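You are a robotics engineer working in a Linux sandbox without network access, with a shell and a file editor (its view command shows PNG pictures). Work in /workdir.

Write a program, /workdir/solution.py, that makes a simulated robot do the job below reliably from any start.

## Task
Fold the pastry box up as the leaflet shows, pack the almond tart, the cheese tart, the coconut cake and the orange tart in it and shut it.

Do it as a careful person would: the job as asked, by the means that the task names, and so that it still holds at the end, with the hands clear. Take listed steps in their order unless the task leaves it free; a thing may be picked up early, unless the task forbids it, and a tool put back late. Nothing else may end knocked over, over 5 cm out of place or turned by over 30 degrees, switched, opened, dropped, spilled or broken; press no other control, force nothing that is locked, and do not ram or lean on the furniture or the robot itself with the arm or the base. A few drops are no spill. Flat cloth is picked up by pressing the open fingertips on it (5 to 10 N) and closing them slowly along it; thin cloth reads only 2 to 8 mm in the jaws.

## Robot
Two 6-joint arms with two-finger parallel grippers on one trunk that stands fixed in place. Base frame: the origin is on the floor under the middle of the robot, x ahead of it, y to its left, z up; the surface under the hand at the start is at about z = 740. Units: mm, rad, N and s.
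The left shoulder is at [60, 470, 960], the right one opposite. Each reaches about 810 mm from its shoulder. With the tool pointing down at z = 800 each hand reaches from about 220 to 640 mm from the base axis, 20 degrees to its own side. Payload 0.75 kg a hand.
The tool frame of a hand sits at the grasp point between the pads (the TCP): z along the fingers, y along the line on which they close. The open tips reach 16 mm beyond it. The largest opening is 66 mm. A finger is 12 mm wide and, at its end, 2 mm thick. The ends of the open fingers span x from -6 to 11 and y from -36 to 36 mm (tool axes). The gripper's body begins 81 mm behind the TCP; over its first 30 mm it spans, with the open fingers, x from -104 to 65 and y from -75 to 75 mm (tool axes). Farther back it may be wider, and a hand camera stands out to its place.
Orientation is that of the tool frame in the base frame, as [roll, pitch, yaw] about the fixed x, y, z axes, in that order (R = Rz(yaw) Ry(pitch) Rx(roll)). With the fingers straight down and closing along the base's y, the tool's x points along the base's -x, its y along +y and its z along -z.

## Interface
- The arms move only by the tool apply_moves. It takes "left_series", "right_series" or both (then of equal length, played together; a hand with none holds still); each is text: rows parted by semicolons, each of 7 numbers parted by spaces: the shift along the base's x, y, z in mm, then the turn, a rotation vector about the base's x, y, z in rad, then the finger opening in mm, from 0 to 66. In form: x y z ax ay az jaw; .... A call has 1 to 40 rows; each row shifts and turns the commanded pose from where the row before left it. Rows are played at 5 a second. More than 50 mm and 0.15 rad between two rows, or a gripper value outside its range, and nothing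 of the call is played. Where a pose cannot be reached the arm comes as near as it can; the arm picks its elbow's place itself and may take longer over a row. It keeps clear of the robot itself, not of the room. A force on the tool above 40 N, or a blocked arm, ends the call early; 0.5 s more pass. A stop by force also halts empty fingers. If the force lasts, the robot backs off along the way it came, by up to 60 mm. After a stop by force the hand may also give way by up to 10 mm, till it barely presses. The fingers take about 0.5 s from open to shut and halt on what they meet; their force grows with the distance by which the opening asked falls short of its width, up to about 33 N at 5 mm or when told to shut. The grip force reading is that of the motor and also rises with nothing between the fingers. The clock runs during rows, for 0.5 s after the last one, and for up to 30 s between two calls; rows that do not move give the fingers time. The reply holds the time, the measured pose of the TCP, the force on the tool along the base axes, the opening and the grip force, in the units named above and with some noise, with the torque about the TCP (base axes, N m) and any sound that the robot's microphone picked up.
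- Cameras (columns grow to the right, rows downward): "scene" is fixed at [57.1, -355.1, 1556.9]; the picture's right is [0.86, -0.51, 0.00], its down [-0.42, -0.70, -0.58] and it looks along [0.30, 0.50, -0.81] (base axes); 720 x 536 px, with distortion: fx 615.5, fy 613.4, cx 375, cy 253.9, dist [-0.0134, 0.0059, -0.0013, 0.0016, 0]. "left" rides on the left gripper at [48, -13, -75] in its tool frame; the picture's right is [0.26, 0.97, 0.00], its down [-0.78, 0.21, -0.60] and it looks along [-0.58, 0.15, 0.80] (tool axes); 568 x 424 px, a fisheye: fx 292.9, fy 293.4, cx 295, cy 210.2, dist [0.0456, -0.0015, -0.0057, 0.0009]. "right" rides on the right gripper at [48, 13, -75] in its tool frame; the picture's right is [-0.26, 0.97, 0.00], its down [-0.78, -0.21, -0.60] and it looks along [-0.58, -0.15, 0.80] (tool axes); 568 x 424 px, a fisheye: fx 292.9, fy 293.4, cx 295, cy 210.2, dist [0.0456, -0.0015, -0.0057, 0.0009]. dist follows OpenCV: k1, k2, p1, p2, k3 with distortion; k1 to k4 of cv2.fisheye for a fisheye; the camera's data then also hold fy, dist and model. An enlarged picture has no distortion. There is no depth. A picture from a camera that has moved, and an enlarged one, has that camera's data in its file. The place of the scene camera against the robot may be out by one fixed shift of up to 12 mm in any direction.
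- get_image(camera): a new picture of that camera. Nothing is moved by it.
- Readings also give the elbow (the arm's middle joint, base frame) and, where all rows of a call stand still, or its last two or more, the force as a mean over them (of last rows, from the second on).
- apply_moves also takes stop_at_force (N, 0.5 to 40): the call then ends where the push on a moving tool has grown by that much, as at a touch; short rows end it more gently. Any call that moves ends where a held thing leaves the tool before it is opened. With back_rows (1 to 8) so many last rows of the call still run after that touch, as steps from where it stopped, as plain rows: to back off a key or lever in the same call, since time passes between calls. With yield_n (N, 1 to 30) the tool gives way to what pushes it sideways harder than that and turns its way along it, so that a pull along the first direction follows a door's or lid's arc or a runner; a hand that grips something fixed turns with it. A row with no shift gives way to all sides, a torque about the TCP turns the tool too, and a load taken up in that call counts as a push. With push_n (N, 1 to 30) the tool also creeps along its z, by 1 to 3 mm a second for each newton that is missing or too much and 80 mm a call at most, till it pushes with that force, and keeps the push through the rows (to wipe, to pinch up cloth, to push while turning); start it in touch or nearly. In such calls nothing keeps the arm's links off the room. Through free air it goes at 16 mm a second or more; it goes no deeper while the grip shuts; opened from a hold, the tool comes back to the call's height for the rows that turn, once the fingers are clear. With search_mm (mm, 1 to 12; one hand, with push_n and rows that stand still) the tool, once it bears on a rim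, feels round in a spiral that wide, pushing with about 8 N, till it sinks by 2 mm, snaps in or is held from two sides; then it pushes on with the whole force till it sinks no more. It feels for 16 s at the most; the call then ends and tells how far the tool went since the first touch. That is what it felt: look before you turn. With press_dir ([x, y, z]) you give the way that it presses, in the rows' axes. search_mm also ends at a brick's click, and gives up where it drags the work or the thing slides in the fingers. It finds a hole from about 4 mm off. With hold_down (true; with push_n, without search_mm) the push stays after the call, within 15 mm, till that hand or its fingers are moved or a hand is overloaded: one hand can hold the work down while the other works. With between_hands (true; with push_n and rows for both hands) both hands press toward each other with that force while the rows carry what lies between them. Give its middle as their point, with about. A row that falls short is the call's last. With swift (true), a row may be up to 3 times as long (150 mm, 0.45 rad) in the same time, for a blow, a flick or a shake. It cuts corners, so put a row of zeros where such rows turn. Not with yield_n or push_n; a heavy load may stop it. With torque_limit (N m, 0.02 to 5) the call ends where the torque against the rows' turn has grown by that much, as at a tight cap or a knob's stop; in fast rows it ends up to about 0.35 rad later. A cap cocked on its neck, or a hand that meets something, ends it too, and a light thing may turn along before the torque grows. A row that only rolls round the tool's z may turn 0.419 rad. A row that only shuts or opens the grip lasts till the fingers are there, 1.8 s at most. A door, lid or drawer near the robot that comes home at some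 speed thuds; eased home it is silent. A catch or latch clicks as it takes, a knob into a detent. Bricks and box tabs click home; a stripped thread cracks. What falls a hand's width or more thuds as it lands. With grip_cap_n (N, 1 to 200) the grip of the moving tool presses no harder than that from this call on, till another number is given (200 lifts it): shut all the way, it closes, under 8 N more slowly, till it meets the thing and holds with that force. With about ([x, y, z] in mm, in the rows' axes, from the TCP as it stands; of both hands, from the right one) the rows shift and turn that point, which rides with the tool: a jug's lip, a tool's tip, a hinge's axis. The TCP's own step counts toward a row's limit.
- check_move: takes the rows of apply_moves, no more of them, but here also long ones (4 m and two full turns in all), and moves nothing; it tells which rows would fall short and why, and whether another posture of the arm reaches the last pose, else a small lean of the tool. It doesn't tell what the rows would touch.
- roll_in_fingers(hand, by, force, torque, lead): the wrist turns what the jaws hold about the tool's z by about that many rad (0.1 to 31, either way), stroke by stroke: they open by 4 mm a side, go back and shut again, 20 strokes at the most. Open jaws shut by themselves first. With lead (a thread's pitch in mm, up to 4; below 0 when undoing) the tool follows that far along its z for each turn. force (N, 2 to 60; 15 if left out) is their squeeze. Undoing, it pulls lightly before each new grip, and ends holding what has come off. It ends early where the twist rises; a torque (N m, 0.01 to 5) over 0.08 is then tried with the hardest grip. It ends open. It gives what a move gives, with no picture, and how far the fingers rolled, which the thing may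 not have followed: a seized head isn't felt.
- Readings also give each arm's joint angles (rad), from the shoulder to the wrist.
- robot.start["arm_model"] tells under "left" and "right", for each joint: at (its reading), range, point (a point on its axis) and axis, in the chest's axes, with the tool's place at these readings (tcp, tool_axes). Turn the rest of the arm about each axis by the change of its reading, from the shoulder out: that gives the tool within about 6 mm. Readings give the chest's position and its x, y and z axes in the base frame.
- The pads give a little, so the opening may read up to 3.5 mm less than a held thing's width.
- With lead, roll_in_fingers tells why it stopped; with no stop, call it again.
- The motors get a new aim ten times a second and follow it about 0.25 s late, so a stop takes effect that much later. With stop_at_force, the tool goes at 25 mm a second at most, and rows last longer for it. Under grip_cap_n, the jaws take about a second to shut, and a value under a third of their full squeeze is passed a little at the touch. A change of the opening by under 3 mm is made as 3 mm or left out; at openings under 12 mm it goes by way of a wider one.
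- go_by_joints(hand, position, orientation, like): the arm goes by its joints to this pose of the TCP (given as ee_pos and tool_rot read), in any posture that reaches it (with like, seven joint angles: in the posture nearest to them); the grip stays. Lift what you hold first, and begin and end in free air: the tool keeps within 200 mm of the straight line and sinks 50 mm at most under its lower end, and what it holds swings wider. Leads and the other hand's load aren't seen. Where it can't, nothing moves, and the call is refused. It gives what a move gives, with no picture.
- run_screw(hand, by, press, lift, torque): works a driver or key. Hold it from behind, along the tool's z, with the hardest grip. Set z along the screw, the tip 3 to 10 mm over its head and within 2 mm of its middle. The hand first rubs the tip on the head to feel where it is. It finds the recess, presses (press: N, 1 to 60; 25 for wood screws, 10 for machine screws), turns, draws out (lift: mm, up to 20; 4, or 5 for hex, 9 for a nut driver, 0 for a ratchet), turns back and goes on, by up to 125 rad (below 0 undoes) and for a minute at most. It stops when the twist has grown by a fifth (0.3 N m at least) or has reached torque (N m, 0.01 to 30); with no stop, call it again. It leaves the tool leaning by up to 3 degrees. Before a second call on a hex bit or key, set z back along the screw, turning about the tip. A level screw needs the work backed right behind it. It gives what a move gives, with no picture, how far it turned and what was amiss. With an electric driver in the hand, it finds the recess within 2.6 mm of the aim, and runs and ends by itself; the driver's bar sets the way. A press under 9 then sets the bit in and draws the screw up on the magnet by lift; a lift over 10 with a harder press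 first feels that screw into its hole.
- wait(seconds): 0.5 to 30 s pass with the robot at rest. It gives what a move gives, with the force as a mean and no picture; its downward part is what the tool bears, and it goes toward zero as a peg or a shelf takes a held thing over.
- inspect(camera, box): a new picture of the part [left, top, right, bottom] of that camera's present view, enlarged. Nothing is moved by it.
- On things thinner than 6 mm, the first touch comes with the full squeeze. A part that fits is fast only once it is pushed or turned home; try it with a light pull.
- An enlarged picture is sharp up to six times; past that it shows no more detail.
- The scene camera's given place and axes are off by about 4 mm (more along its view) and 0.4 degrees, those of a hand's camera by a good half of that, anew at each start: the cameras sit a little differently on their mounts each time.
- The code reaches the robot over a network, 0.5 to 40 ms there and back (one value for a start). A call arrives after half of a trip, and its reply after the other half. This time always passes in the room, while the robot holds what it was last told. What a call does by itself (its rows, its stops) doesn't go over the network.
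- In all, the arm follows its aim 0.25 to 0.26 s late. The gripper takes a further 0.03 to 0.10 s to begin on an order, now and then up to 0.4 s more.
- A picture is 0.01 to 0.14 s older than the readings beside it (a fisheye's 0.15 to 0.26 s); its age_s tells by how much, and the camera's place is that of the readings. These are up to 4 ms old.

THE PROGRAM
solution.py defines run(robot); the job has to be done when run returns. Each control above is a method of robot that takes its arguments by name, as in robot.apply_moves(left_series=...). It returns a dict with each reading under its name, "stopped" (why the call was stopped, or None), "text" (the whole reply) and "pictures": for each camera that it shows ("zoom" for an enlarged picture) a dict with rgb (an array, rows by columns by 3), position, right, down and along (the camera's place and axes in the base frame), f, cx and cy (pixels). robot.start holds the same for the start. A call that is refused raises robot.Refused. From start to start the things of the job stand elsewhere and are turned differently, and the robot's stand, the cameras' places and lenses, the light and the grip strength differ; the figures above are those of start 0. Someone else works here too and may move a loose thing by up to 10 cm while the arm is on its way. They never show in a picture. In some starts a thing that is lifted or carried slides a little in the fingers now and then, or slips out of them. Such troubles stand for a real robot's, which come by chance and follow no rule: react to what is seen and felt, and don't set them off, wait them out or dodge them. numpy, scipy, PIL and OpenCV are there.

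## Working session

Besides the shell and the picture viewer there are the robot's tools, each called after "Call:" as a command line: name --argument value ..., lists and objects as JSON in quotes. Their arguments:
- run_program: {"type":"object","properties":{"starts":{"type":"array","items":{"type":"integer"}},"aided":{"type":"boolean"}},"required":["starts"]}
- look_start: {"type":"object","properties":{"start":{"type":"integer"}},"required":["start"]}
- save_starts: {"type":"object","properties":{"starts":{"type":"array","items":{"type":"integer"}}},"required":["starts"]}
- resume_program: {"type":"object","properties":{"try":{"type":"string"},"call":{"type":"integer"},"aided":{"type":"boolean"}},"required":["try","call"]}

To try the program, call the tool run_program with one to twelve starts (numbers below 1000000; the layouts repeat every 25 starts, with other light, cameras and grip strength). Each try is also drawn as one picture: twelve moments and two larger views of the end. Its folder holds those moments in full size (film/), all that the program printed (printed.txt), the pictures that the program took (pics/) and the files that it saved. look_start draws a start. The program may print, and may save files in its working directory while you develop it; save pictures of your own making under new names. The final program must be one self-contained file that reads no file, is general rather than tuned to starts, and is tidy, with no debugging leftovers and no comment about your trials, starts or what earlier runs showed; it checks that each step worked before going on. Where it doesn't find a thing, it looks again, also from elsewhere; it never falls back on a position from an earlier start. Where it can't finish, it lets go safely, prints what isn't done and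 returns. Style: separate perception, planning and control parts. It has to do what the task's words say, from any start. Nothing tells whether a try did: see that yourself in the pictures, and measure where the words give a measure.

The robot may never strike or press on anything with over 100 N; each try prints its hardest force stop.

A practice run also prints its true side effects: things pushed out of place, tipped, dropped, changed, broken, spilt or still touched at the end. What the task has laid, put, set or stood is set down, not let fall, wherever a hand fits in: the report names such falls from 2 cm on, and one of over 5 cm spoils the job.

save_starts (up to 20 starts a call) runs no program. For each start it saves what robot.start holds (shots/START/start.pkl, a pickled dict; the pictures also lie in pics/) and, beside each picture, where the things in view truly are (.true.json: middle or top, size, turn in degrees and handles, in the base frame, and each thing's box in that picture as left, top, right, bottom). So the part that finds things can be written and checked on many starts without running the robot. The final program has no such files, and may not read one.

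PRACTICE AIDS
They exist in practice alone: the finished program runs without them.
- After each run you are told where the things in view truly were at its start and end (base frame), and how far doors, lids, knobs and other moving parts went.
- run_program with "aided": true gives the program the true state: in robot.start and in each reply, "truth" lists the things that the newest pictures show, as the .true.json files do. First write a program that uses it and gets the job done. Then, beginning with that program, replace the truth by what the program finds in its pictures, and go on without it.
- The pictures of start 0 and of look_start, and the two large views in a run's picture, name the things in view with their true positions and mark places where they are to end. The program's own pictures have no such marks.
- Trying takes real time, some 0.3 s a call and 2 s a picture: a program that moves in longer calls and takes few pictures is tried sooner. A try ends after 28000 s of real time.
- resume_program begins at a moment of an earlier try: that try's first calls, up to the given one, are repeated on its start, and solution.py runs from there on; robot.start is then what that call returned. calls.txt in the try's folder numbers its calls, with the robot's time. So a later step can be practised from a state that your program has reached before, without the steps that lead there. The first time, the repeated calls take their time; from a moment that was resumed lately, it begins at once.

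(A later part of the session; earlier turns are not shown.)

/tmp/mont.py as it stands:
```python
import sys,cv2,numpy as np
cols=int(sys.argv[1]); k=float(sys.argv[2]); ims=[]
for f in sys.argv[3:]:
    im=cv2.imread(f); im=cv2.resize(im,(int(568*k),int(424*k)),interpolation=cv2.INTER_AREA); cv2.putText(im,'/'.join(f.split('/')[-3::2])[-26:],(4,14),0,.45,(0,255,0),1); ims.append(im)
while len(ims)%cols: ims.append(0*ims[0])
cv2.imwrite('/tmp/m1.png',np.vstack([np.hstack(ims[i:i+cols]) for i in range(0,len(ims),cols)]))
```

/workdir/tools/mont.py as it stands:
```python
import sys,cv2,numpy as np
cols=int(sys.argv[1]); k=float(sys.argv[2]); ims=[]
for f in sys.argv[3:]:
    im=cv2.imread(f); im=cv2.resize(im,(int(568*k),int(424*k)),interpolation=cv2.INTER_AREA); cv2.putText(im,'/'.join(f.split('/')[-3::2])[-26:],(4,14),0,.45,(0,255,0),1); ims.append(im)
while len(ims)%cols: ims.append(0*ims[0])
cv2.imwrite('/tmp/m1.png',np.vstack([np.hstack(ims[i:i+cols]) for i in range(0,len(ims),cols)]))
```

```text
truly, at the end (base frame, mm): pastry box middle [335.0, 67.0, 741.0], turned -2.0 degrees; almond tart middle [367.0, 43.0, 754.0], turned 46.0 degrees; pastry box inside top [335.0, 71.0, 743.0], turned -2.0 degrees; cheese tart middle [302.0, 46.0, 754.0], turned 101.0 degrees; red staff t-shirt middle [488.0, -487.0, 784.0], its own corners (two of the hem, then the upper outer ends) [[479.0, -393.0, 744.0], [507.0, -497.0, 742.0], [358.0, -406.0, 752.0], [547.0, -417.0, 741.0]], the middle of its top edge [455.0, -598.0, 745.0], 12% lying open; small baking tray middle [532.0, -250.0, 745.0], turned -99.0 degrees
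truly, parts that move: pastry box front wall turns from 90 (shut) to 0 (open) degrees: 0 at the start, -0.1 to 150.3 on the way, 89.2 at the end; pastry box right front ear turns from 90 (shut) to 0 (open) degrees: -0 at the start, -36.5 to 143.9 on the way, 89.6 at the end; pastry box right outer wall turns from 90 (shut) to 0 (open) degrees: 0 at the start, -0.2 to 90.4 on the way, 89.6 at the end; pastry box left front ear turns from 90 (shut) to 0 (open) degrees: -0 at the start, -37.3 to 146.8 on the way, 89.6 at the end; pastry box right wall top turns from 90 (shut) to 0 (open) degrees: 0 at the start, -0.2 to 98.1 on the way, 93.1 at the end; pastry box left outer wall turns from 90 (shut) to 0 (open) degrees: 0 at the start, 0 to 90.4 on the way, 89.6 at the end; pastry box back wall turns from 90 (shut) to 0 (open) degrees: -0 at the start, -0 to 155.4 on the way, 91.2 at the end; pastry box right inner wall turns from 90 (shut) to 0 (open) degrees: 0 at the start, 0 to 109.6 on the way, 86.2 at the end
Trouble in packing the almond tart: the pastry is no longer where it was.
The box is folded, packed and shut.

start 215: the program ran to its end; ended at 1238 s after 695 calls; force stops 0; side effects: none; picture: runs/092_start215/film.png
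truly, at the start (base frame, mm): pastry box middle [331.0, 312.0, 741.0], turned -93.0 degrees; almond tart middle [394.0, -14.0, 755.0], turned -82.0 degrees; pastry box inside top [335.0, 311.0, 743.0], turned -93.0 degrees; cheese tart middle [305.0, -26.0, 755.0], turned -42.0 degrees; coconut cake middle [408.0, -113.0, 755.0], turned -2.0 degrees; orange tart middle [319.0, -125.0, 755.0], turned 38.0 degrees; small baking tray middle [356.0, -70.0, 745.0], turned -172.0 degrees; pastry box back wall middle [428.0, 307.0, 741.0], turned to -0.0 degrees (shut 90.0, open 0.0); pastry box front wall middle [235.0, 316.0, 741.0], turned to 0.0 degrees (shut 90.0, open 0.0); pastry box right outer wall middle [326.0, 188.0, 741.0], turned to 0.0 degrees (shut 90.0, open 0.0); pastry box right inner wall middle [323.0, 121.0, 741.0], turned to 0.0 degrees (shut 90.0, open 0.0); pastry box left outer wall middle [337.0, 435.0, 741.0], turned to 0.0 degrees (shut 90.0, open 0.0); pastry box right back ear middle [422.0, 188.0, 741.0], turned to 0.0 degrees (shut 90.0, open 0.0); pastry box right wall top middle [324.0, 154.0, 741.0], turned to 0.0 degrees (shut 90.0, open 0.0); pastry box right front ear middle [230.0, 196.0, 741.0], turned to -0.0 degrees (shut 90.0, open 0.0); pastry box left back ear middle [432.0, 427.0, 741.0], turned to 0.0 degrees (shut 90.0, open 0.0)
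truly, at the end (base frame, mm): pastry box middle [289.0, 101.0, 741.0], turned 3.0 degrees; almond tart middle [318.0, 135.0, 754.0], turned -76.0 degrees; pastry box inside top [289.0, 105.0, 743.0], turned 3.0 degrees; cheese tart middle [255.0, 135.0, 754.0], turned -41.0 degrees; coconut cake middle [320.0, 78.0, 754.0], turned 39.0 degrees; orange tart middle [256.0, 72.0, 754.0], turned 88.0 degrees; red staff t-shirt middle [388.0, -337.0, 784.0], its own corners (two of the hem, then the upper outer ends) [[379.0, -243.0, 744.0], [407.0, -347.0, 742.0], [258.0, -256.0, 752.0], [447.0, -267.0, 741.0]], the middle of its top edge [355.0, -448.0, 745.0], 12% lying open
truly, parts that move: pastry box back wall turns from 90 (shut) to 0 (open) degrees: -0 at the start, -0 to 151 on the way, 91.2 at the end; pastry box front wall turns from 90 (shut) to 0 (open) degrees: 0 at the start, 0 to 149.2 on the way, 89.1 at the end; pastry box right outer wall turns from 90 (shut) to 0 (open) degrees: 0 at the start, -1.1 to 90.4 on the way, 89.6 at the end; pastry box right inner wall turns from 90 (shut) to 0 (open) degrees: 0 at the start, 0 to 107.1 on the way, 85.9 at the end; pastry box left outer wall turns from 90 (shut) to 0 (open) degrees: 0 at the start, 0 to 90.4 on the way, 89.6 at the end; pastry box right back ear turns from 90 (shut) to 0 (open) degrees: 0 at the start, -40.4 to 144.1 on the way, 89.6 at the end; pastry box right wall top turns from 90 (shut) to 0 (open) degrees: 0 at the start, -0.2 to 99 on the way, 93.4 at the end; pastry box right front ear turns from 90 (shut) to 0 (open) degrees: -0 at the start, -31.7 to 147.7 on the way, 89.6 at the end
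Trouble in packing the orange tart: the pastry is no longer where it was.
The box is folded, packed and shut.

start 220: the program ran to its end; ended at 1172 s after 635 calls; force stops 0; side effects: none; picture: runs/092_start220/film.png
truly, at the start (base frame, mm): pastry box middle [355.0, 163.0, 741.0], turned -75.0 degrees; almond tart middle [404.0, -305.0, 755.0], turned 157.0 degrees; pastry box inside top [359.0, 164.0, 743.0], turned -75.0 degrees; cheese tart middle [439.0, -222.0, 755.0], turned -163.0 degrees; coconut cake middle [312.0, -267.0, 755.0], turned -123.0 degrees; orange tart middle [347.0, -184.0, 755.0], turned -83.0 degrees; small baking tray middle [375.0, -245.0, 745.0], turned 67.0 degrees; pastry box right outer wall middle [387.0, 43.0, 741.0], turned to 0.0 degrees (shut 90.0, open 0.0); pastry box right wall top middle [395.0, 11.0, 741.0], turned to 0.0 degrees (shut 90.0, open 0.0); pastry box right front ear middle [293.0, 23.0, 741.0], turned to -0.0 degrees (shut 90.0, open 0.0); pastry box right inner wall middle [404.0, -22.0, 741.0], turned to 0.0 degrees (shut 90.0, open 0.0); pastry box front wall middle [262.0, 139.0, 741.0], turned to 0.0 degrees (shut 90.0, open 0.0); pastry box right back ear middle [478.0, 72.0, 741.0], turned to 0.0 degrees (shut 90.0, open 0.0); pastry box back wall middle [449.0, 188.0, 741.0], turned to -0.0 degrees (shut 90.0, open 0.0); red staff t-shirt middle [388.0, -487.0, 784.0], its own corners (two of the hem, then the upper outer ends) [[379.0, -393.0, 744.0], [407.0, -497.0, 742.0], [258.0, -406.0, 752.0], [447.0, -417.0, 741.0]], the middle of its top edge [355.0, -598.0, 745.0], 12% lying open; pastry box right lid wing middle [570.0, 112.0, 741.0], turned to 0.0 degrees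 (shut 90.0, open 0.0)
truly, at the end (base frame, mm): pastry box middle [331.0, 77.0, 741.0], turned -1.0 degrees; almond tart middle [360.0, 48.0, 754.0], turned -147.0 degrees; pastry box inside top [332.0, 81.0, 743.0], turned -1.0 degrees; cheese tart middle [362.0, 109.0, 754.0], turned -160.0 degrees; red staff t-shirt middle [388.0, -487.0, 784.0], its own corners (two of the hem, then the upper outer ends) [[379.0, -393.0, 744.0], [407.0, -497.0, 742.0], [258.0, -406.0, 752.0], [447.0, -417.0, 741.0]], the middle of its top edge [355.0, -598.0, 745.0], 12% lying open; small baking tray middle [375.0, -245.0, 745.0], turned 67.0 degrees
truly, parts that move: pastry box right outer wall turns from 90 (shut) to 0 (open) degrees: 0 at the start, -3.1 to 90.4 on the way, 89.6 at the end; pastry box right wall top turns from 90 (shut) to 0 (open) degrees: 0 at the start, -0.4 to 99.2 on the way, 93.2 at the end; pastry box right front ear turns from 90 (shut) to 0 (open) degrees: -0 at the start, -42.3 to 147.8 on the way, 89.6 at the end; pastry box right inner wall turns from 90 (shut) to 0 (open) degrees: 0 at the start, 0 to 106.8 on the way, 86.1 at the end; pastry box front wall turns from 90 (shut) to 0 (open) degrees: 0 at the start, -0.1 to 151.7 on the way, 89.3 at the end; pastry box right back ear turns from 90 (shut) to 0 (open) degrees: 0 at the start, -35.8 to 146 on the way, 89.6 at the end; pastry box back wall turns from 90 (shut) to 0 (open) degrees: -0 at the start, -0 to 150 on the way, 91.1 at the end; pastry box right lid wing turns from 90 (shut) to 0 (open) degrees: 0 at the start, -0.4 to 157.8 on the way, 94 at the end
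The box is folded, packed and shut.

start 222: the program ran to its end; ended at 1176 s after 658 calls; force stops 0; side effects: none; picture: runs/092_start222/film.png
truly, at the start (base frame, mm): pastry box middle [344.0, 112.0, 741.0], turned -112.0 degrees; almond tart middle [363.0, -275.0, 755.0], turned 92.0 degrees; pastry box inside top [347.0, 111.0, 743.0], turned -112.0 degrees; cheese tart middle [453.0, -271.0, 755.0], turned 132.0 degrees; coconut cake middle [359.0, -175.0, 755.0], turned 172.0 degrees; orange tart middle [449.0, -171.0, 755.0], turned -148.0 degrees; pastry box back wall middle [434.0, 76.0, 741.0], turned to -0.0 degrees (shut 90.0, open 0.0); pastry box right outer wall middle [297.0, -3.0, 741.0], turned to 0.0 degrees (shut 90.0, open 0.0); pastry box front wall middle [254.0, 148.0, 741.0], turned to 0.0 degrees (shut 90.0, open 0.0); pastry box right back ear middle [388.0, -34.0, 741.0], turned to 0.0 degrees (shut 90.0, open 0.0); pastry box right wall top middle [285.0, -34.0, 741.0], turned to 0.0 degrees (shut 90.0, open 0.0); pastry box right front ear middle [210.0, 37.0, 741.0], turned to -0.0 degrees (shut 90.0, open 0.0); pastry box left outer wall middle [390.0, 228.0, 741.0], turned to 0.0 degrees (shut 90.0, open 0.0); pastry box left back ear middle [477.0, 188.0, 741.0], turned to 0.0 degrees (shut 90.0, open 0.0); pastry box right inner wall middle [272.0, -65.0, 741.0], turned to 0.0 degrees (shut 90.0, open 0.0); pastry box left front ear middle [299.0, 259.0, 741.0], turned to -0.0 degrees (shut 90.0, open 0.0)
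truly, at the end (base frame, mm): pastry box middle [320.0, 63.0, 741.0], turned 1.0 degrees; pastry box inside top [320.0, 67.0, 743.0], turned 1.0 degrees; cheese tart middle [287.0, 98.0, 754.0], turned 166.0 degrees; orange tart middle [352.0, 98.0, 754.0], turned -146.0 degrees; red staff t-shirt middle [388.0, -487.0, 784.0], its own corners (two of the hem, then the upper outer ends) [[379.0, -393.0, 744.0], [407.0, -497.0, 742.0], [258.0, -406.0, 752.0], [447.0, -417.0, 741.0]], the middle of its top edge [355.0, -598.0, 745.0], 12% lying open; small baking tray middle [405.0, -224.0, 745.0], turned 3.0 degrees
truly, parts that move: pastry box back wall turns from 90 (shut) to 0 (open) degrees: -0 at the start, -0 to 150.6 on the way, 91.2 at the end; pastry box right outer wall turns from 90 (shut) to 0 (open) degrees: 0 at the start, -0.7 to 90.4 on the way, 89.6 at the end; pastry box front wall turns from 90 (shut) to 0 (open) degrees: 0 at the start, 0 to 151.6 on the way, 89.2 at the end; pastry box right back ear turns from 90 (shut) to 0 (open) degrees: 0 at the start, -38.6 to 146.3 on the way, 89.6 at the end; pastry box right wall top turns from 90 (shut) to 0 (open) degrees: 0 at the start, -0.2 to 99.2 on the way, 93.1 at the end; pastry box right front ear turns from 90 (shut) to 0 (open) degrees: -0 at the start, -41.7 to 148.3 on the way, 89.6 at the end; pastry box left outer wall turns from 90 (shut) to 0 (open) degrees: 0 at the start, 0 to 90.4 on the way, 89.6 at the end; pastry box left back ear turns from 90 (shut) to 0 (open) degrees: 0 at the start, -41.1 to 151.9 on the way, 89.6 at the end
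The box is folded, packed and shut.

start 223: the program ran to its end; ended at 1298 s after 733 calls; force stops 0; side effects: none; picture: runs/092_start223/film.png
truly, at the start (base frame, mm): pastry box middle [303.0, 73.0, 741.0], turned -100.0 degrees; almond tart middle [444.0, -324.0, 755.0], turned -178.0 degrees; pastry box inside top [307.0, 72.0, 743.0], turned -100.0 degrees; cheese tart middle [440.0, -234.0, 755.0], turned -138.0 degrees; coconut cake middle [344.0, -328.0, 755.0], turned -98.0 degrees; orange tart middle [340.0, -238.0, 755.0], turned -58.0 degrees; pastry box right outer wall middle [281.0, -49.0, 741.0], turned to 0.0 degrees (shut 90.0, open 0.0); pastry box right wall top middle [275.0, -83.0, 741.0], turned to 0.0 degrees (shut 90.0, open 0.0); pastry box front wall middle [208.0, 90.0, 741.0], turned to 0.0 degrees (shut 90.0, open 0.0); pastry box back wall middle [399.0, 55.0, 741.0], turned to -0.0 degrees (shut 90.0, open 0.0); pastry box right front ear middle [187.0, -28.0, 741.0], turned to -0.0 degrees (shut 90.0, open 0.0); pastry box right back ear middle [376.0, -62.0, 741.0], turned to 0.0 degrees (shut 90.0, open 0.0); red staff t-shirt middle [388.0, -537.0, 784.0], its own corners (two of the hem, then the upper outer ends) [[379.0, -443.0, 744.0], [407.0, -547.0, 742.0], [258.0, -456.0, 752.0], [447.0, -467.0, 741.0]], the middle of its top edge [355.0, -648.0, 745.0], 12% lying open; pastry box right inner wall middle [269.0, -115.0, 741.0], turned to 0.0 degrees (shut 90.0, open 0.0); small baking tray middle [392.0, -281.0, 745.0], turned 92.0 degrees; pastry box left outer wall middle [325.0, 195.0, 741.0], turned to 0.0 degrees (shut 90.0, open 0.0)
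truly, at the end (base frame, mm): pastry box middle [325.0, 62.0, 741.0], turned 0.0 degrees; almond tart middle [292.0, 97.0, 754.0], turned -138.0 degrees; pastry box inside top [325.0, 66.0, 743.0], turned 0.0 degrees; cheese tart middle [357.0, 99.0, 754.0], turned -134.0 degrees; red staff t-shirt middle [388.0, -537.0, 784.0], its own corners (two of the hem, then the upper outer ends) [[379.0, -443.0, 744.0], [407.0, -547.0, 742.0], [258.0, -456.0, 752.0], [447.0, -467.0, 741.0]], the middle of its top edge [355.0, -648.0, 745.0], 12% lying open; small baking tray middle [392.0, -281.0, 745.0], turned 92.0 degrees
truly, parts that move: pastry box right outer wall turns from 90 (shut) to 0 (open) degrees: 0 at the start, -0.4 to 90.4 on the way, 89.6 at the end; pastry box right wall top turns from 90 (shut) to 0 (open) degrees: 0 at the start, -0.2 to 99.3 on the way, 92.9 at the end; pastry box front wall turns from 90 (shut) to 0 (open) degrees: 0 at the start, 0 to 150.3 on the way, 89.2 at the end; pastry box back wall turns from 90 (shut) to 0 (open) degrees: -0 at the start, -0.2 to 156.1 on the way, 91.2 at the end; pastry box right front ear turns from 90 (shut) to 0 (open) degrees: -0 at the start, -36.6 to 146 on the way, 89.6 at the end; pastry box right back ear turns from 90 (shut) to 0 (open) degrees: 0 at the start, -58.7 to 148.8 on the way, 89.6 at the end; pastry box right inner wall turns from 90 (shut) to 0 (open) degrees: 0 at the start, 0 to 110.1 on the way, 86.4 at the end; pastry box left outer wall turns from 90 (shut) to 0 (open) degrees: 0 at the start, 0 to 90.4 on the way, 89.6 at the end
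Trouble in packing the almond tart: a move ended early (stopped in row 6 (right hand): the held thing left the tool; the commanded pose is now the measured one).
Trouble in packing the orange tart: a move ended early (stopped in row 6 (right hand): the held thing left the tool; the commanded pose is now the measured one).
The box is folded, packed and shut.

start 224: the program ran to its end; ended at 1256 s after 712 calls; force stops 0; side effects: none; picture: runs/092_start224/film.png
truly, at the start (base frame, mm): pastry box middle [327.0, 240.0, 741.0], turned -59.0 degrees; almond tart middle [459.0, -187.0, 755.0], turned 178.0 degrees; pastry box inside top [330.0, 243.0, 743.0], turned -59.0 degrees; cheese tart middle [463.0, -97.0, 755.0], turned -142.0 degrees; coconut cake middle [359.0, -183.0, 755.0], turned -102.0 degrees; orange tart middle [363.0, -93.0, 755.0], turned -62.0 degrees; small baking tray middle [411.0, -140.0, 745.0], turned 88.0 degrees; pastry box right front ear middle [306.0, 89.0, 741.0], turned to -0.0 degrees (shut 90.0, open 0.0); pastry box right outer wall middle [390.0, 134.0, 741.0], turned to 0.0 degrees (shut 90.0, open 0.0); pastry box front wall middle [244.0, 191.0, 741.0], turned to 0.0 degrees (shut 90.0, open 0.0); pastry box right wall top middle [408.0, 105.0, 741.0], turned to 0.0 degrees (shut 90.0, open 0.0); pastry box right inner wall middle [425.0, 76.0, 741.0], turned to 0.0 degrees (shut 90.0, open 0.0); pastry box right back ear middle [470.0, 186.0, 741.0], turned to 0.0 degrees (shut 90.0, open 0.0); pastry box back wall middle [410.0, 290.0, 741.0], turned to -0.0 degrees (shut 90.0, open 0.0); red staff t-shirt middle [388.0, -387.0, 784.0], its own corners (two of the hem, then the upper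 outer ends) [[379.0, -293.0, 744.0], [407.0, -397.0, 742.0], [258.0, -306.0, 752.0], [447.0, -317.0, 741.0]], the middle of its top edge [355.0, -498.0, 745.0], 12% lying open; pastry box left front ear middle [183.0, 294.0, 741.0], turned to -0.0 degrees (shut 90.0, open 0.0)
truly, at the end (base frame, mm): pastry box middle [327.0, 66.0, 741.0], turned -1.0 degrees; almond tart middle [292.0, 101.0, 754.0], turned -160.0 degrees; pastry box inside top [328.0, 70.0, 743.0], turned -1.0 degrees; cheese tart middle [357.0, 98.0, 754.0], turned -150.0 degrees; orange tart middle [355.0, 38.0, 754.0], turned -31.0 degrees; red staff t-shirt middle [388.0, -387.0, 784.0], its own corners (two of the hem, then the upper outer ends) [[379.0, -293.0, 744.0], [407.0, -397.0, 742.0], [258.0, -306.0, 752.0], [447.0, -317.0, 741.0]], the middle of its top edge [355.0, -498.0, 745.0], 12% lying open
truly, parts that move: pastry box right front ear turns from 90 (shut) to 0 (open) degrees: -0 at the start, -27.8 to 145.5 on the way, 89.6 at the end; pastry box right outer wall turns from 90 (shut) to 0 (open) degrees: 0 at the start, -0.3 to 90.4 on the way, 89.6 at the end; pastry box front wall turns from 90 (shut) to 0 (open) degrees: 0 at the start, 0 to 148.3 on the way, 89.5 at the end; pastry box right wall top turns from 90 (shut) to 0 (open) degrees: 0 at the start, -0.6 to 99.3 on the way, 92.7 at the end; pastry box right inner wall turns from 90 (shut) to 0 (open) degrees: 0 at the start, 0 to 109.7 on the way, 86.6 at the end; pastry box right back ear turns from 90 (shut) to 0 (open) degrees: 0 at the start, -40.8 to 148.4 on the way, 89.6 at the end; pastry box back wall turns from 90 (shut) to 0 (open) degrees: -0 at the start, -0.5 to 151.2 on the way, 90.9 at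 the end; pastry box left front ear turns from 90 (shut) to 0 (open) degrees: -0 at the start, -29 to 147.9 on the way, 89.6 at the end
Trouble in bringing the flat box into reach: the crease of the left back ear stands at 2 degrees.
Trouble in shutting the box: the crease of the lid stands at 53 degrees.
The box is folded, packed and shut.

start 226: the program ran to its end; ended at 1273 s after 714 calls; force stops 0; side effects: none; picture: runs/092_start226/film.png
truly, at the start (base frame, mm): pastry box middle [311.0, 190.0, 741.0], turned -53.0 degrees; almond tart middle [358.0, -209.0, 755.0], turned 111.0 degrees; pastry box inside top [314.0, 192.0, 743.0], turned -53.0 degrees; cheese tart middle [443.0, -177.0, 755.0], turned 151.0 degrees; coconut cake middle [323.0, -116.0, 755.0], turned -169.0 degrees; orange tart middle [407.0, -83.0, 755.0], turned -129.0 degrees; pastry box right outer wall middle [386.0, 90.0, 741.0], turned to 0.0 degrees (shut 90.0, open 0.0); pastry box right front ear middle [306.0, 36.0, 741.0], turned to -0.0 degrees (shut 90.0, open 0.0); pastry box right wall top middle [406.0, 63.0, 741.0], turned to 0.0 degrees (shut 90.0, open 0.0); pastry box front wall middle [234.0, 132.0, 741.0], turned to 0.0 degrees (shut 90.0, open 0.0); pastry box right inner wall middle [426.0, 37.0, 741.0], turned to 0.0 degrees (shut 90.0, open 0.0); pastry box right back ear middle [460.0, 151.0, 741.0], turned to 0.0 degrees (shut 90.0, open 0.0); pastry box back wall middle [389.0, 248.0, 741.0], turned to -0.0 degrees (shut 90.0, open 0.0); small baking tray middle [383.0, -146.0, 745.0], turned 21.0 degrees; pastry box left outer wall middle [237.0, 289.0, 741.0], turned to 0.0 degrees (shut 90.0, open 0.0); red staff t-shirt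 middle [388.0, -387.0, 784.0], its own corners (two of the hem, then the upper outer ends) [[379.0, -293.0, 744.0], [407.0, -397.0, 742.0], [258.0, -306.0, 752.0], [447.0, -317.0, 741.0]], the middle of its top edge [355.0, -498.0, 745.0], 12% lying open
truly, at the end (base frame, mm): pastry box middle [321.0, 98.0, 741.0], turned -5.0 degrees; pastry box inside top [321.0, 102.0, 743.0], turned -5.0 degrees; cheese tart middle [290.0, 130.0, 754.0], turned 170.0 degrees; coconut cake middle [349.0, 68.0, 754.0], turned -140.0 degrees; red staff t-shirt middle [388.0, -387.0, 784.0], its own corners (two of the hem, then the upper outer ends) [[379.0, -293.0, 744.0], [407.0, -397.0, 742.0], [258.0, -306.0, 752.0], [447.0, -317.0, 741.0]], the middle of its top edge [355.0, -498.0, 745.0], 12% lying open; small baking tray middle [383.0, -147.0, 745.0], turned 21.0 degrees
truly, parts that move: pastry box right outer wall turns from 90 (shut) to 0 (open) degrees: 0 at the start, -2 to 90.4 on the way, 89.6 at the end; pastry box right front ear turns from 90 (shut) to 0 (open) degrees: -0 at the start, -48.1 to 146.8 on the way, 89.6 at the end; pastry box right wall top turns from 90 (shut) to 0 (open) degrees: 0 at the start, -0.2 to 99.3 on the way, 93 at the end; pastry box front wall turns from 90 (shut) to 0 (open) degrees: 0 at the start, 0 to 153.3 on the way, 89.3 at the end; pastry box right inner wall turns from 90 (shut) to 0 (open) degrees: 0 at the start, 0 to 109.6 on the way, 86.3 at the end; pastry box right back ear turns from 90 (shut) to 0 (open) degrees: 0 at the start, -41.8 to 148.7 on the way, 89.6 at the end; pastry box back wall turns from 90 (shut) to 0 (open) degrees: -0 at the start, -0.4 to 151.4 on the way, 91.1 at the end; pastry box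 left outer wall turns from 90 (shut) to 0 (open) degrees: 0 at the start, 0 to 90.4 on the way, 89.6 at the end
Trouble in packing the orange tart: a move ended early (stopped in row 6 (right hand): the held thing left the tool; the commanded pose is now the measured one).
Trouble in packing the orange tart: a move ended early (stopped in row 6 (right hand): the held thing left the tool; the commanded pose is now the measured one).
The box is folded, packed and shut.

start 236: the program ran to its end; ended at 1188 s after 657 calls; force stops 0; side effects: none; picture: runs/092_start236/film.png
truly, at the start (base frame, mm): pastry box middle [394.0, 248.0, 741.0], turned -79.0 degrees; almond tart middle [399.0, -73.0, 755.0], turned -7.0 degrees; pastry box inside top [398.0, 249.0, 743.0], turned -79.0 degrees; cheese tart middle [388.0, -163.0, 755.0], turned 33.0 degrees; coconut cake middle [498.0, -85.0, 755.0], turned 73.0 degrees; orange tart middle [487.0, -175.0, 755.0], turned 113.0 degrees; pastry box right front ear middle [322.0, 113.0, 741.0], turned to -0.0 degrees (shut 90.0, open 0.0); pastry box front wall middle [299.0, 231.0, 741.0], turned to 0.0 degrees (shut 90.0, open 0.0); pastry box right outer wall middle [417.0, 127.0, 741.0], turned to 0.0 degrees (shut 90.0, open 0.0); small baking tray middle [443.0, -124.0, 745.0], turned -97.0 degrees; pastry box right wall top middle [423.0, 93.0, 741.0], turned to 0.0 degrees (shut 90.0, open 0.0); pastry box right inner wall middle [429.0, 61.0, 741.0], turned to 0.0 degrees (shut 90.0, open 0.0); pastry box right back ear middle [510.0, 148.0, 741.0], turned to 0.0 degrees (shut 90.0, open 0.0); pastry box left front ear middle [278.0, 349.0, 741.0], turned to -0.0 degrees (shut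 90.0, open 0.0); pastry box back wall middle [490.0, 266.0, 741.0], turned to -0.0 degrees (shut 90.0, open 0.0); pastry box left outer wall middle [371.0, 370.0, 741.0], turned to 0.0 degrees (shut 90.0, open 0.0)
truly, at the end (base frame, mm): pastry box middle [312.0, 87.0, 741.0], turned -5.0 degrees; pastry box inside top [312.0, 90.0, 743.0], turned -5.0 degrees; red staff t-shirt middle [438.0, -387.0, 784.0], its own corners (two of the hem, then the upper outer ends) [[429.0, -293.0, 744.0], [457.0, -397.0, 742.0], [308.0, -306.0, 752.0], [497.0, -317.0, 741.0]], the middle of its top edge [405.0, -498.0, 745.0], 12% lying open
truly, parts that move: pastry box right front ear turns from 90 (shut) to 0 (open) degrees: -0 at the start, -40.6 to 147.4 on the way, 89.6 at the end; pastry box front wall turns from 90 (shut) to 0 (open) degrees: 0 at the start, 0 to 151.3 on the way, 89.3 at the end; pastry box right outer wall turns from 90 (shut) to 0 (open) degrees: 0 at the start, -2.6 to 90.4 on the way, 89.6 at the end; pastry box right wall top turns from 90 (shut) to 0 (open) degrees: 0 at the start, -0.2 to 99.2 on the way, 93.4 at the end; pastry box right inner wall turns from 90 (shut) to 0 (open) degrees: 0 at the start, 0 to 105.5 on the way, 85.9 at the end; pastry box right back ear turns from 90 (shut) to 0 (open) degrees: 0 at the start, -43.4 to 153.2 on the way, 89.6 at the end; pastry box left front ear turns from 90 (shut) to 0 (open) degrees: -0 at the start, -41.3 to 150.3 on the way, 89.6 at the end; pastry box back wall turns from 90 (shut) to 0 (open) degrees: -0 at the start, -0.1 to 151.8 on the way, 91.1 at the end
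The box is folded, packed and shut.

start 243: the program ran to its end; ended at 1309 s after 728 calls; force stops 0; side effects: none; picture: runs/092_start243/film.png
truly, at the start (base frame, mm): pastry box middle [337.0, 141.0, 741.0], turned -116.0 degrees; almond tart middle [423.0, -168.0, 755.0], turned -66.0 degrees; pastry box inside top [341.0, 139.0, 743.0], turned -116.0 degrees; cheese tart middle [341.0, -204.0, 755.0], turned -26.0 degrees; coconut cake middle [463.0, -260.0, 755.0], turned 14.0 degrees; orange tart middle [381.0, -296.0, 755.0], turned 54.0 degrees; pastry box right back ear middle [370.0, -9.0, 741.0], turned to 0.0 degrees (shut 90.0, open 0.0); pastry box right outer wall middle [282.0, 30.0, 741.0], turned to 0.0 degrees (shut 90.0, open 0.0); pastry box back wall middle [424.0, 98.0, 741.0], turned to -0.0 degrees (shut 90.0, open 0.0); pastry box right wall top middle [267.0, -1.0, 741.0], turned to 0.0 degrees (shut 90.0, open 0.0); pastry box right inner wall middle [253.0, -31.0, 741.0], turned to 0.0 degrees (shut 90.0, open 0.0); pastry box right front ear middle [198.0, 76.0, 741.0], turned to -0.0 degrees (shut 90.0, open 0.0); pastry box right lid wing middle [465.0, -39.0, 741.0], turned to 0.0 degrees (shut 90.0, open 0.0); small baking tray middle [402.0, -232.0, 745.0], turned -156.0 degrees; pastry box front wall middle [250.0, 184.0, 741.0], turned to 0.0 degrees (shut 90.0, open 0.0); pastry box lid middle [510.0, 56.0, 741.0], turned to 0.0 degrees (shut 90.0, open 0.0)
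truly, at the end (base frame, mm): pastry box middle [319.0, 68.0, 741.0], turned -1.0 degrees; almond tart middle [352.0, 103.0, 754.0], turned -71.0 degrees; pastry box inside top [319.0, 72.0, 743.0], turned -1.0 degrees; coconut cake middle [286.0, 106.0, 754.0], turned 43.0 degrees; orange tart middle [284.0, 47.0, 754.0], turned 99.0 degrees; red staff t-shirt middle [388.0, -487.0, 784.0], its own corners (two of the hem, then the upper outer ends) [[379.0, -393.0, 744.0], [407.0, -497.0, 742.0], [258.0, -406.0, 752.0], [447.0, -417.0, 741.0]], the middle of its top edge [355.0, -598.0, 745.0], 12% lying open; small baking tray middle [402.0, -232.0, 745.0], turned -156.0 degrees
truly, parts that move: pastry box right back ear turns from 90 (shut) to 0 (open) degrees: 0 at the start, -43.1 to 150.1 on the way, 89.6 at the end; pastry box right outer wall turns from 90 (shut) to 0 (open) degrees: 0 at the start, -0.2 to 90.4 on the way, 89.6 at the end; pastry box back wall turns from 90 (shut) to 0 (open) degrees: -0 at the start, -0 to 151.7 on the way, 91.2 at the end; pastry box right wall top turns from 90 (shut) to 0 (open) degrees: 0 at the start, -0.2 to 99 on the way, 91.9 at the end; pastry box right inner wall turns from 90 (shut) to 0 (open) degrees: 0 at the start, 0 to 110.2 on the way, 87.4 at the end; pastry box right front ear turns from 90 (shut) to 0 (open) degrees: -0 at the start, -40.1 to 142.3 on the way, 89.6 at the end; pastry box right lid wing turns from 90 (shut) to 0 (open) degrees: 0 at the start, 0 to 155.4 on the way, 92.6 at the end; pastry box front wall turns from 90 (shut) to 0 (open) degrees: 0 at the start, 0 to 151.2 on the way, 89.1 at the end
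Trouble in folding the wings: the fingers have missed the card.
Trouble in packing the cheese tart: the pastry is no longer where it was.
The box is folded, packed and shut.
```

```bash
cd /workdir; cmp solution.py bak/solution_092.py && echo same; F=""; for s in 200 202 207 209 215 220 222 223 224 226 236 243; do F="$F $(ls runs/092_start$s/pics/*.png | tail -4 | head -1)"; done; echo $F; tools/py tools/mont.py 4 0.7 $F; cp /tmp/m1.png /tmp/packed.png; F=""; for s in 200 202 207 209 215 220 222 223 224 226 236 243; do F="$F $(ls runs/092_start$s/pics/*.png | tail -2 | head -1)"; done; tools/py tools/mont.py 4 0.7 $F; cp /tmp/m1.png /tmp/shut.png
```

```text
same
runs/092_start200/pics/720_right.png runs/092_start202/pics/676_right.png runs/092_start207/pics/677_right.png runs/092_start209/pics/758_right.png runs/092_start215/pics/717_right.png runs/092_start220/pics/660_right.png runs/092_start222/pics/684_right.png runs/092_start223/pics/762_right.png runs/092_start224/pics/739_right.png runs/092_start226/pics/742_right.png runs/092_start236/pics/686_right.png runs/092_start243/pics/757_right.png
```

View /tmp/packed.png

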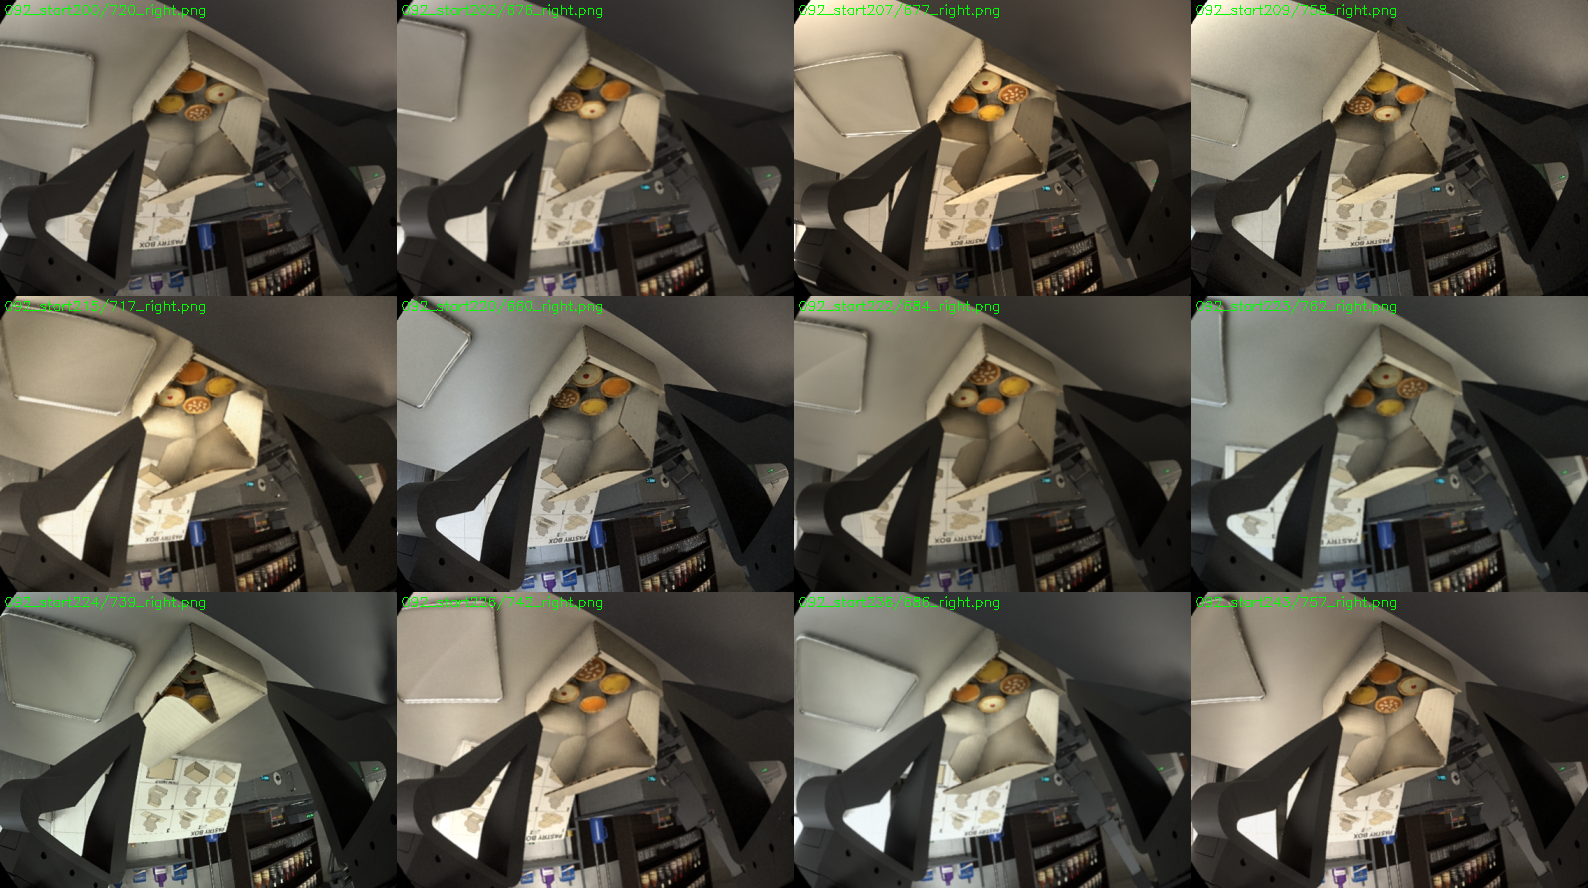

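View /tmp/shut.png

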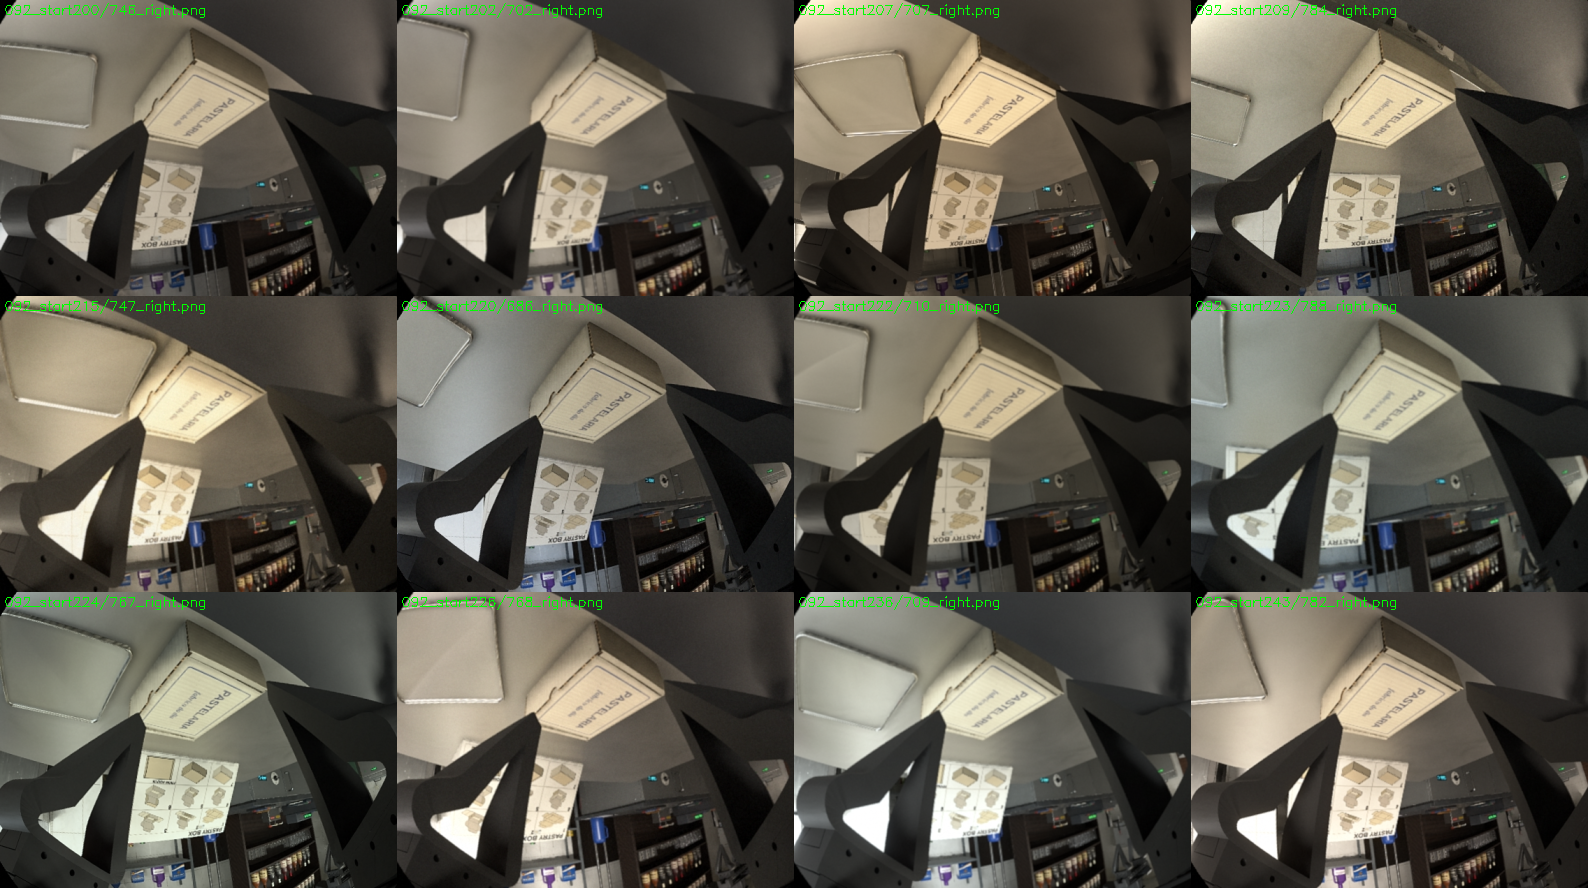

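```bash
cd /workdir && F=$(ls runs/092_start224/pics/*.png | tail -10); tools/py tools/mont.py 5 0.56 $F; ls runs/092_start224/film; awk 'length>130 {print FILENAME": "FNR": "length}' solution.py; grep -n "^ *#" solution.py | grep -v -- "-----" | cut -c1-150
```

```text
00_0s.png
01_36s.png
02_89s.png
03_133s.png
04_208s.png
05_294s.png
06_461s.png
07_633s.png
08_783s.png
09_916s.png
10_1129s.png
11_1256s.png
solution.py: 936: 132
solution.py: 970: 131
15:# Geometry
112:# Arm kinematics. A hand's pose is that of the middle between its fingertips.
189:# The box: rigid panels joined by creases. Its frame lies on the table under the
190:# middle of the floor, with x toward the lid and y to the left.
298:# Perception: pictures and the edges in them
478:# Perception: the box, and the calibration that its flat blank gives
481:# Where each kind of crease can come to rest, in degrees.
678:# Perception: the pastries, which are golden discs when seen from above
682:# The pastries in the order of packing, with the logarithm of red, green and blue of each one's filling, less their mean.
750:# Planning: where the hands go to look, and ways that keep them clear of things
756:# Swing and tilt of the fingers, their spin (degrees), and the camera's distance.
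765:# Where in the box's frame the cameras go when it faces away from the robot.
900:# Planning: the hands' poses for each fold. A crease keeps only about two thirds
901:# of a bend, and that only if it is held a while, so each one is bent well past square.
904:# Where the box is stood so that the left hand can work on it and the right one hold it: x, y and heading.
907:# Where the folded box is turned on its way to the tray.
909:# Where along each side the hand works, and how far it leans so as to clear the lid.
911:# A back ear's angle, and the lever, heading, tilt and roll with which the hand then passes under the lid's wing.
1132:# Planning: packing the box and shutting it
1135:# Where the pastries go on the box's floor, back row first, and how the hand then leans to clear the walls and the lid.
1235:# Control: the two arms
1435:# Control: looking at the box, getting about it and holding it
1586:# The job: folding. Each step starts from the box as it was last seen, and so may be tried again.
1590:# The least angle at which a wall counts as square. A back wall that leans raises its ears under the sides' tops.
1904:# The job: packing and shutting, and the order of all steps
```

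View /tmp/m1.png

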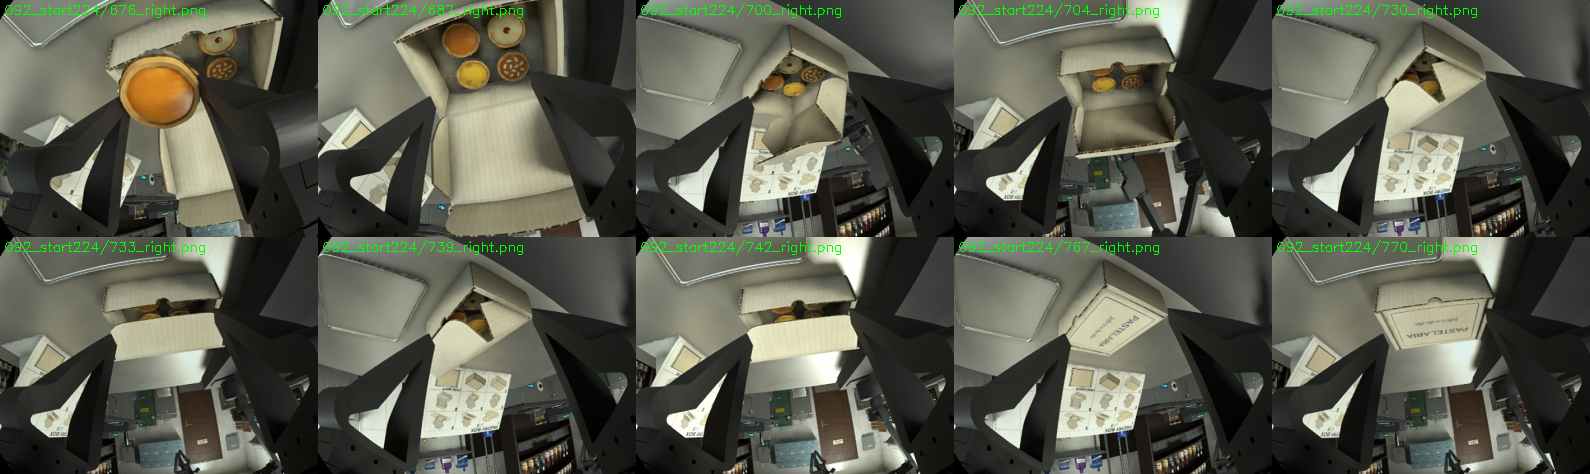

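View /workdir/runs/092_start224/film.png

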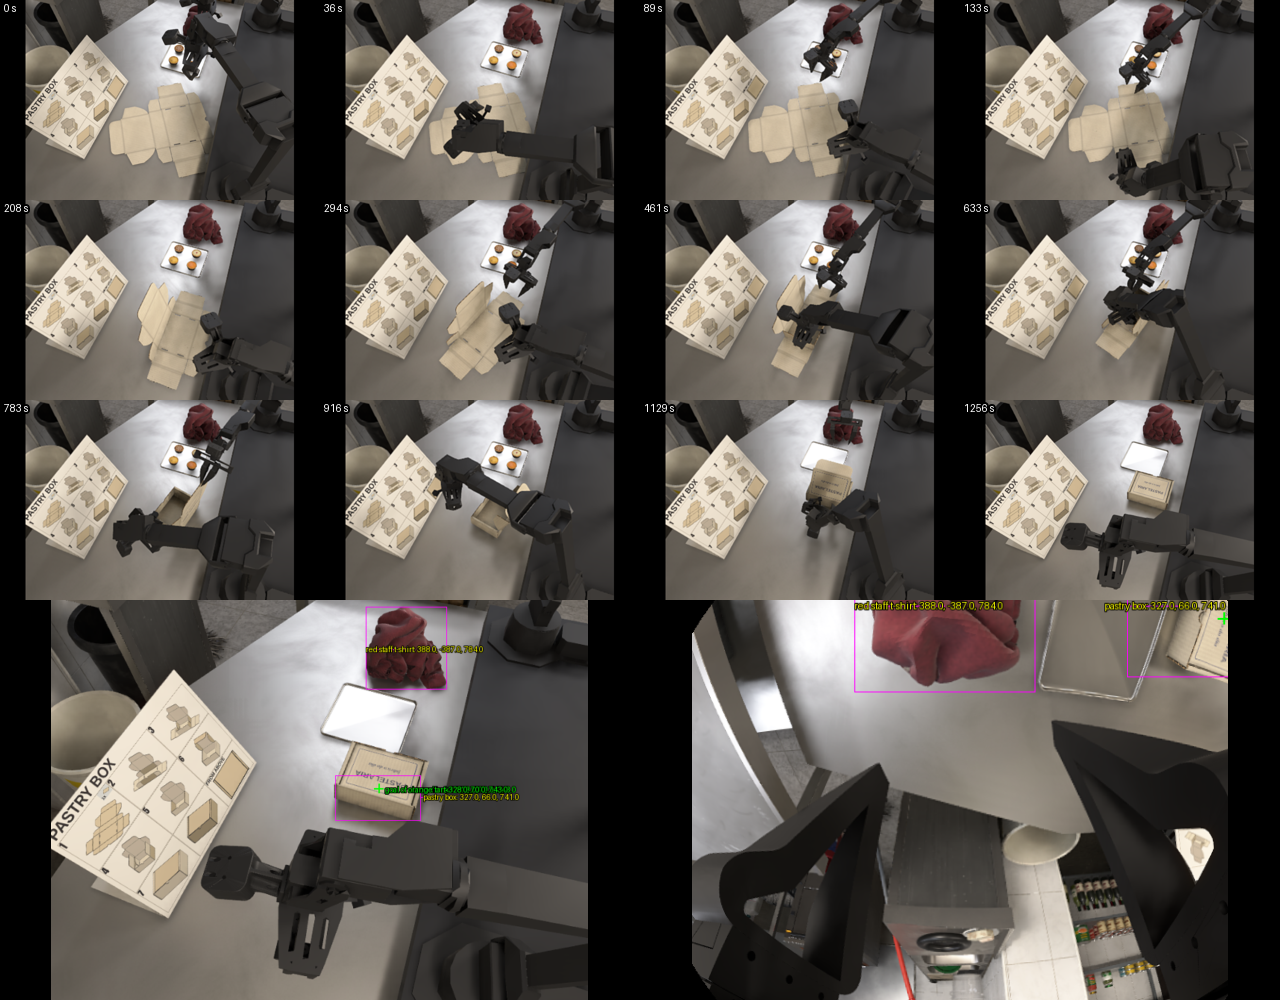

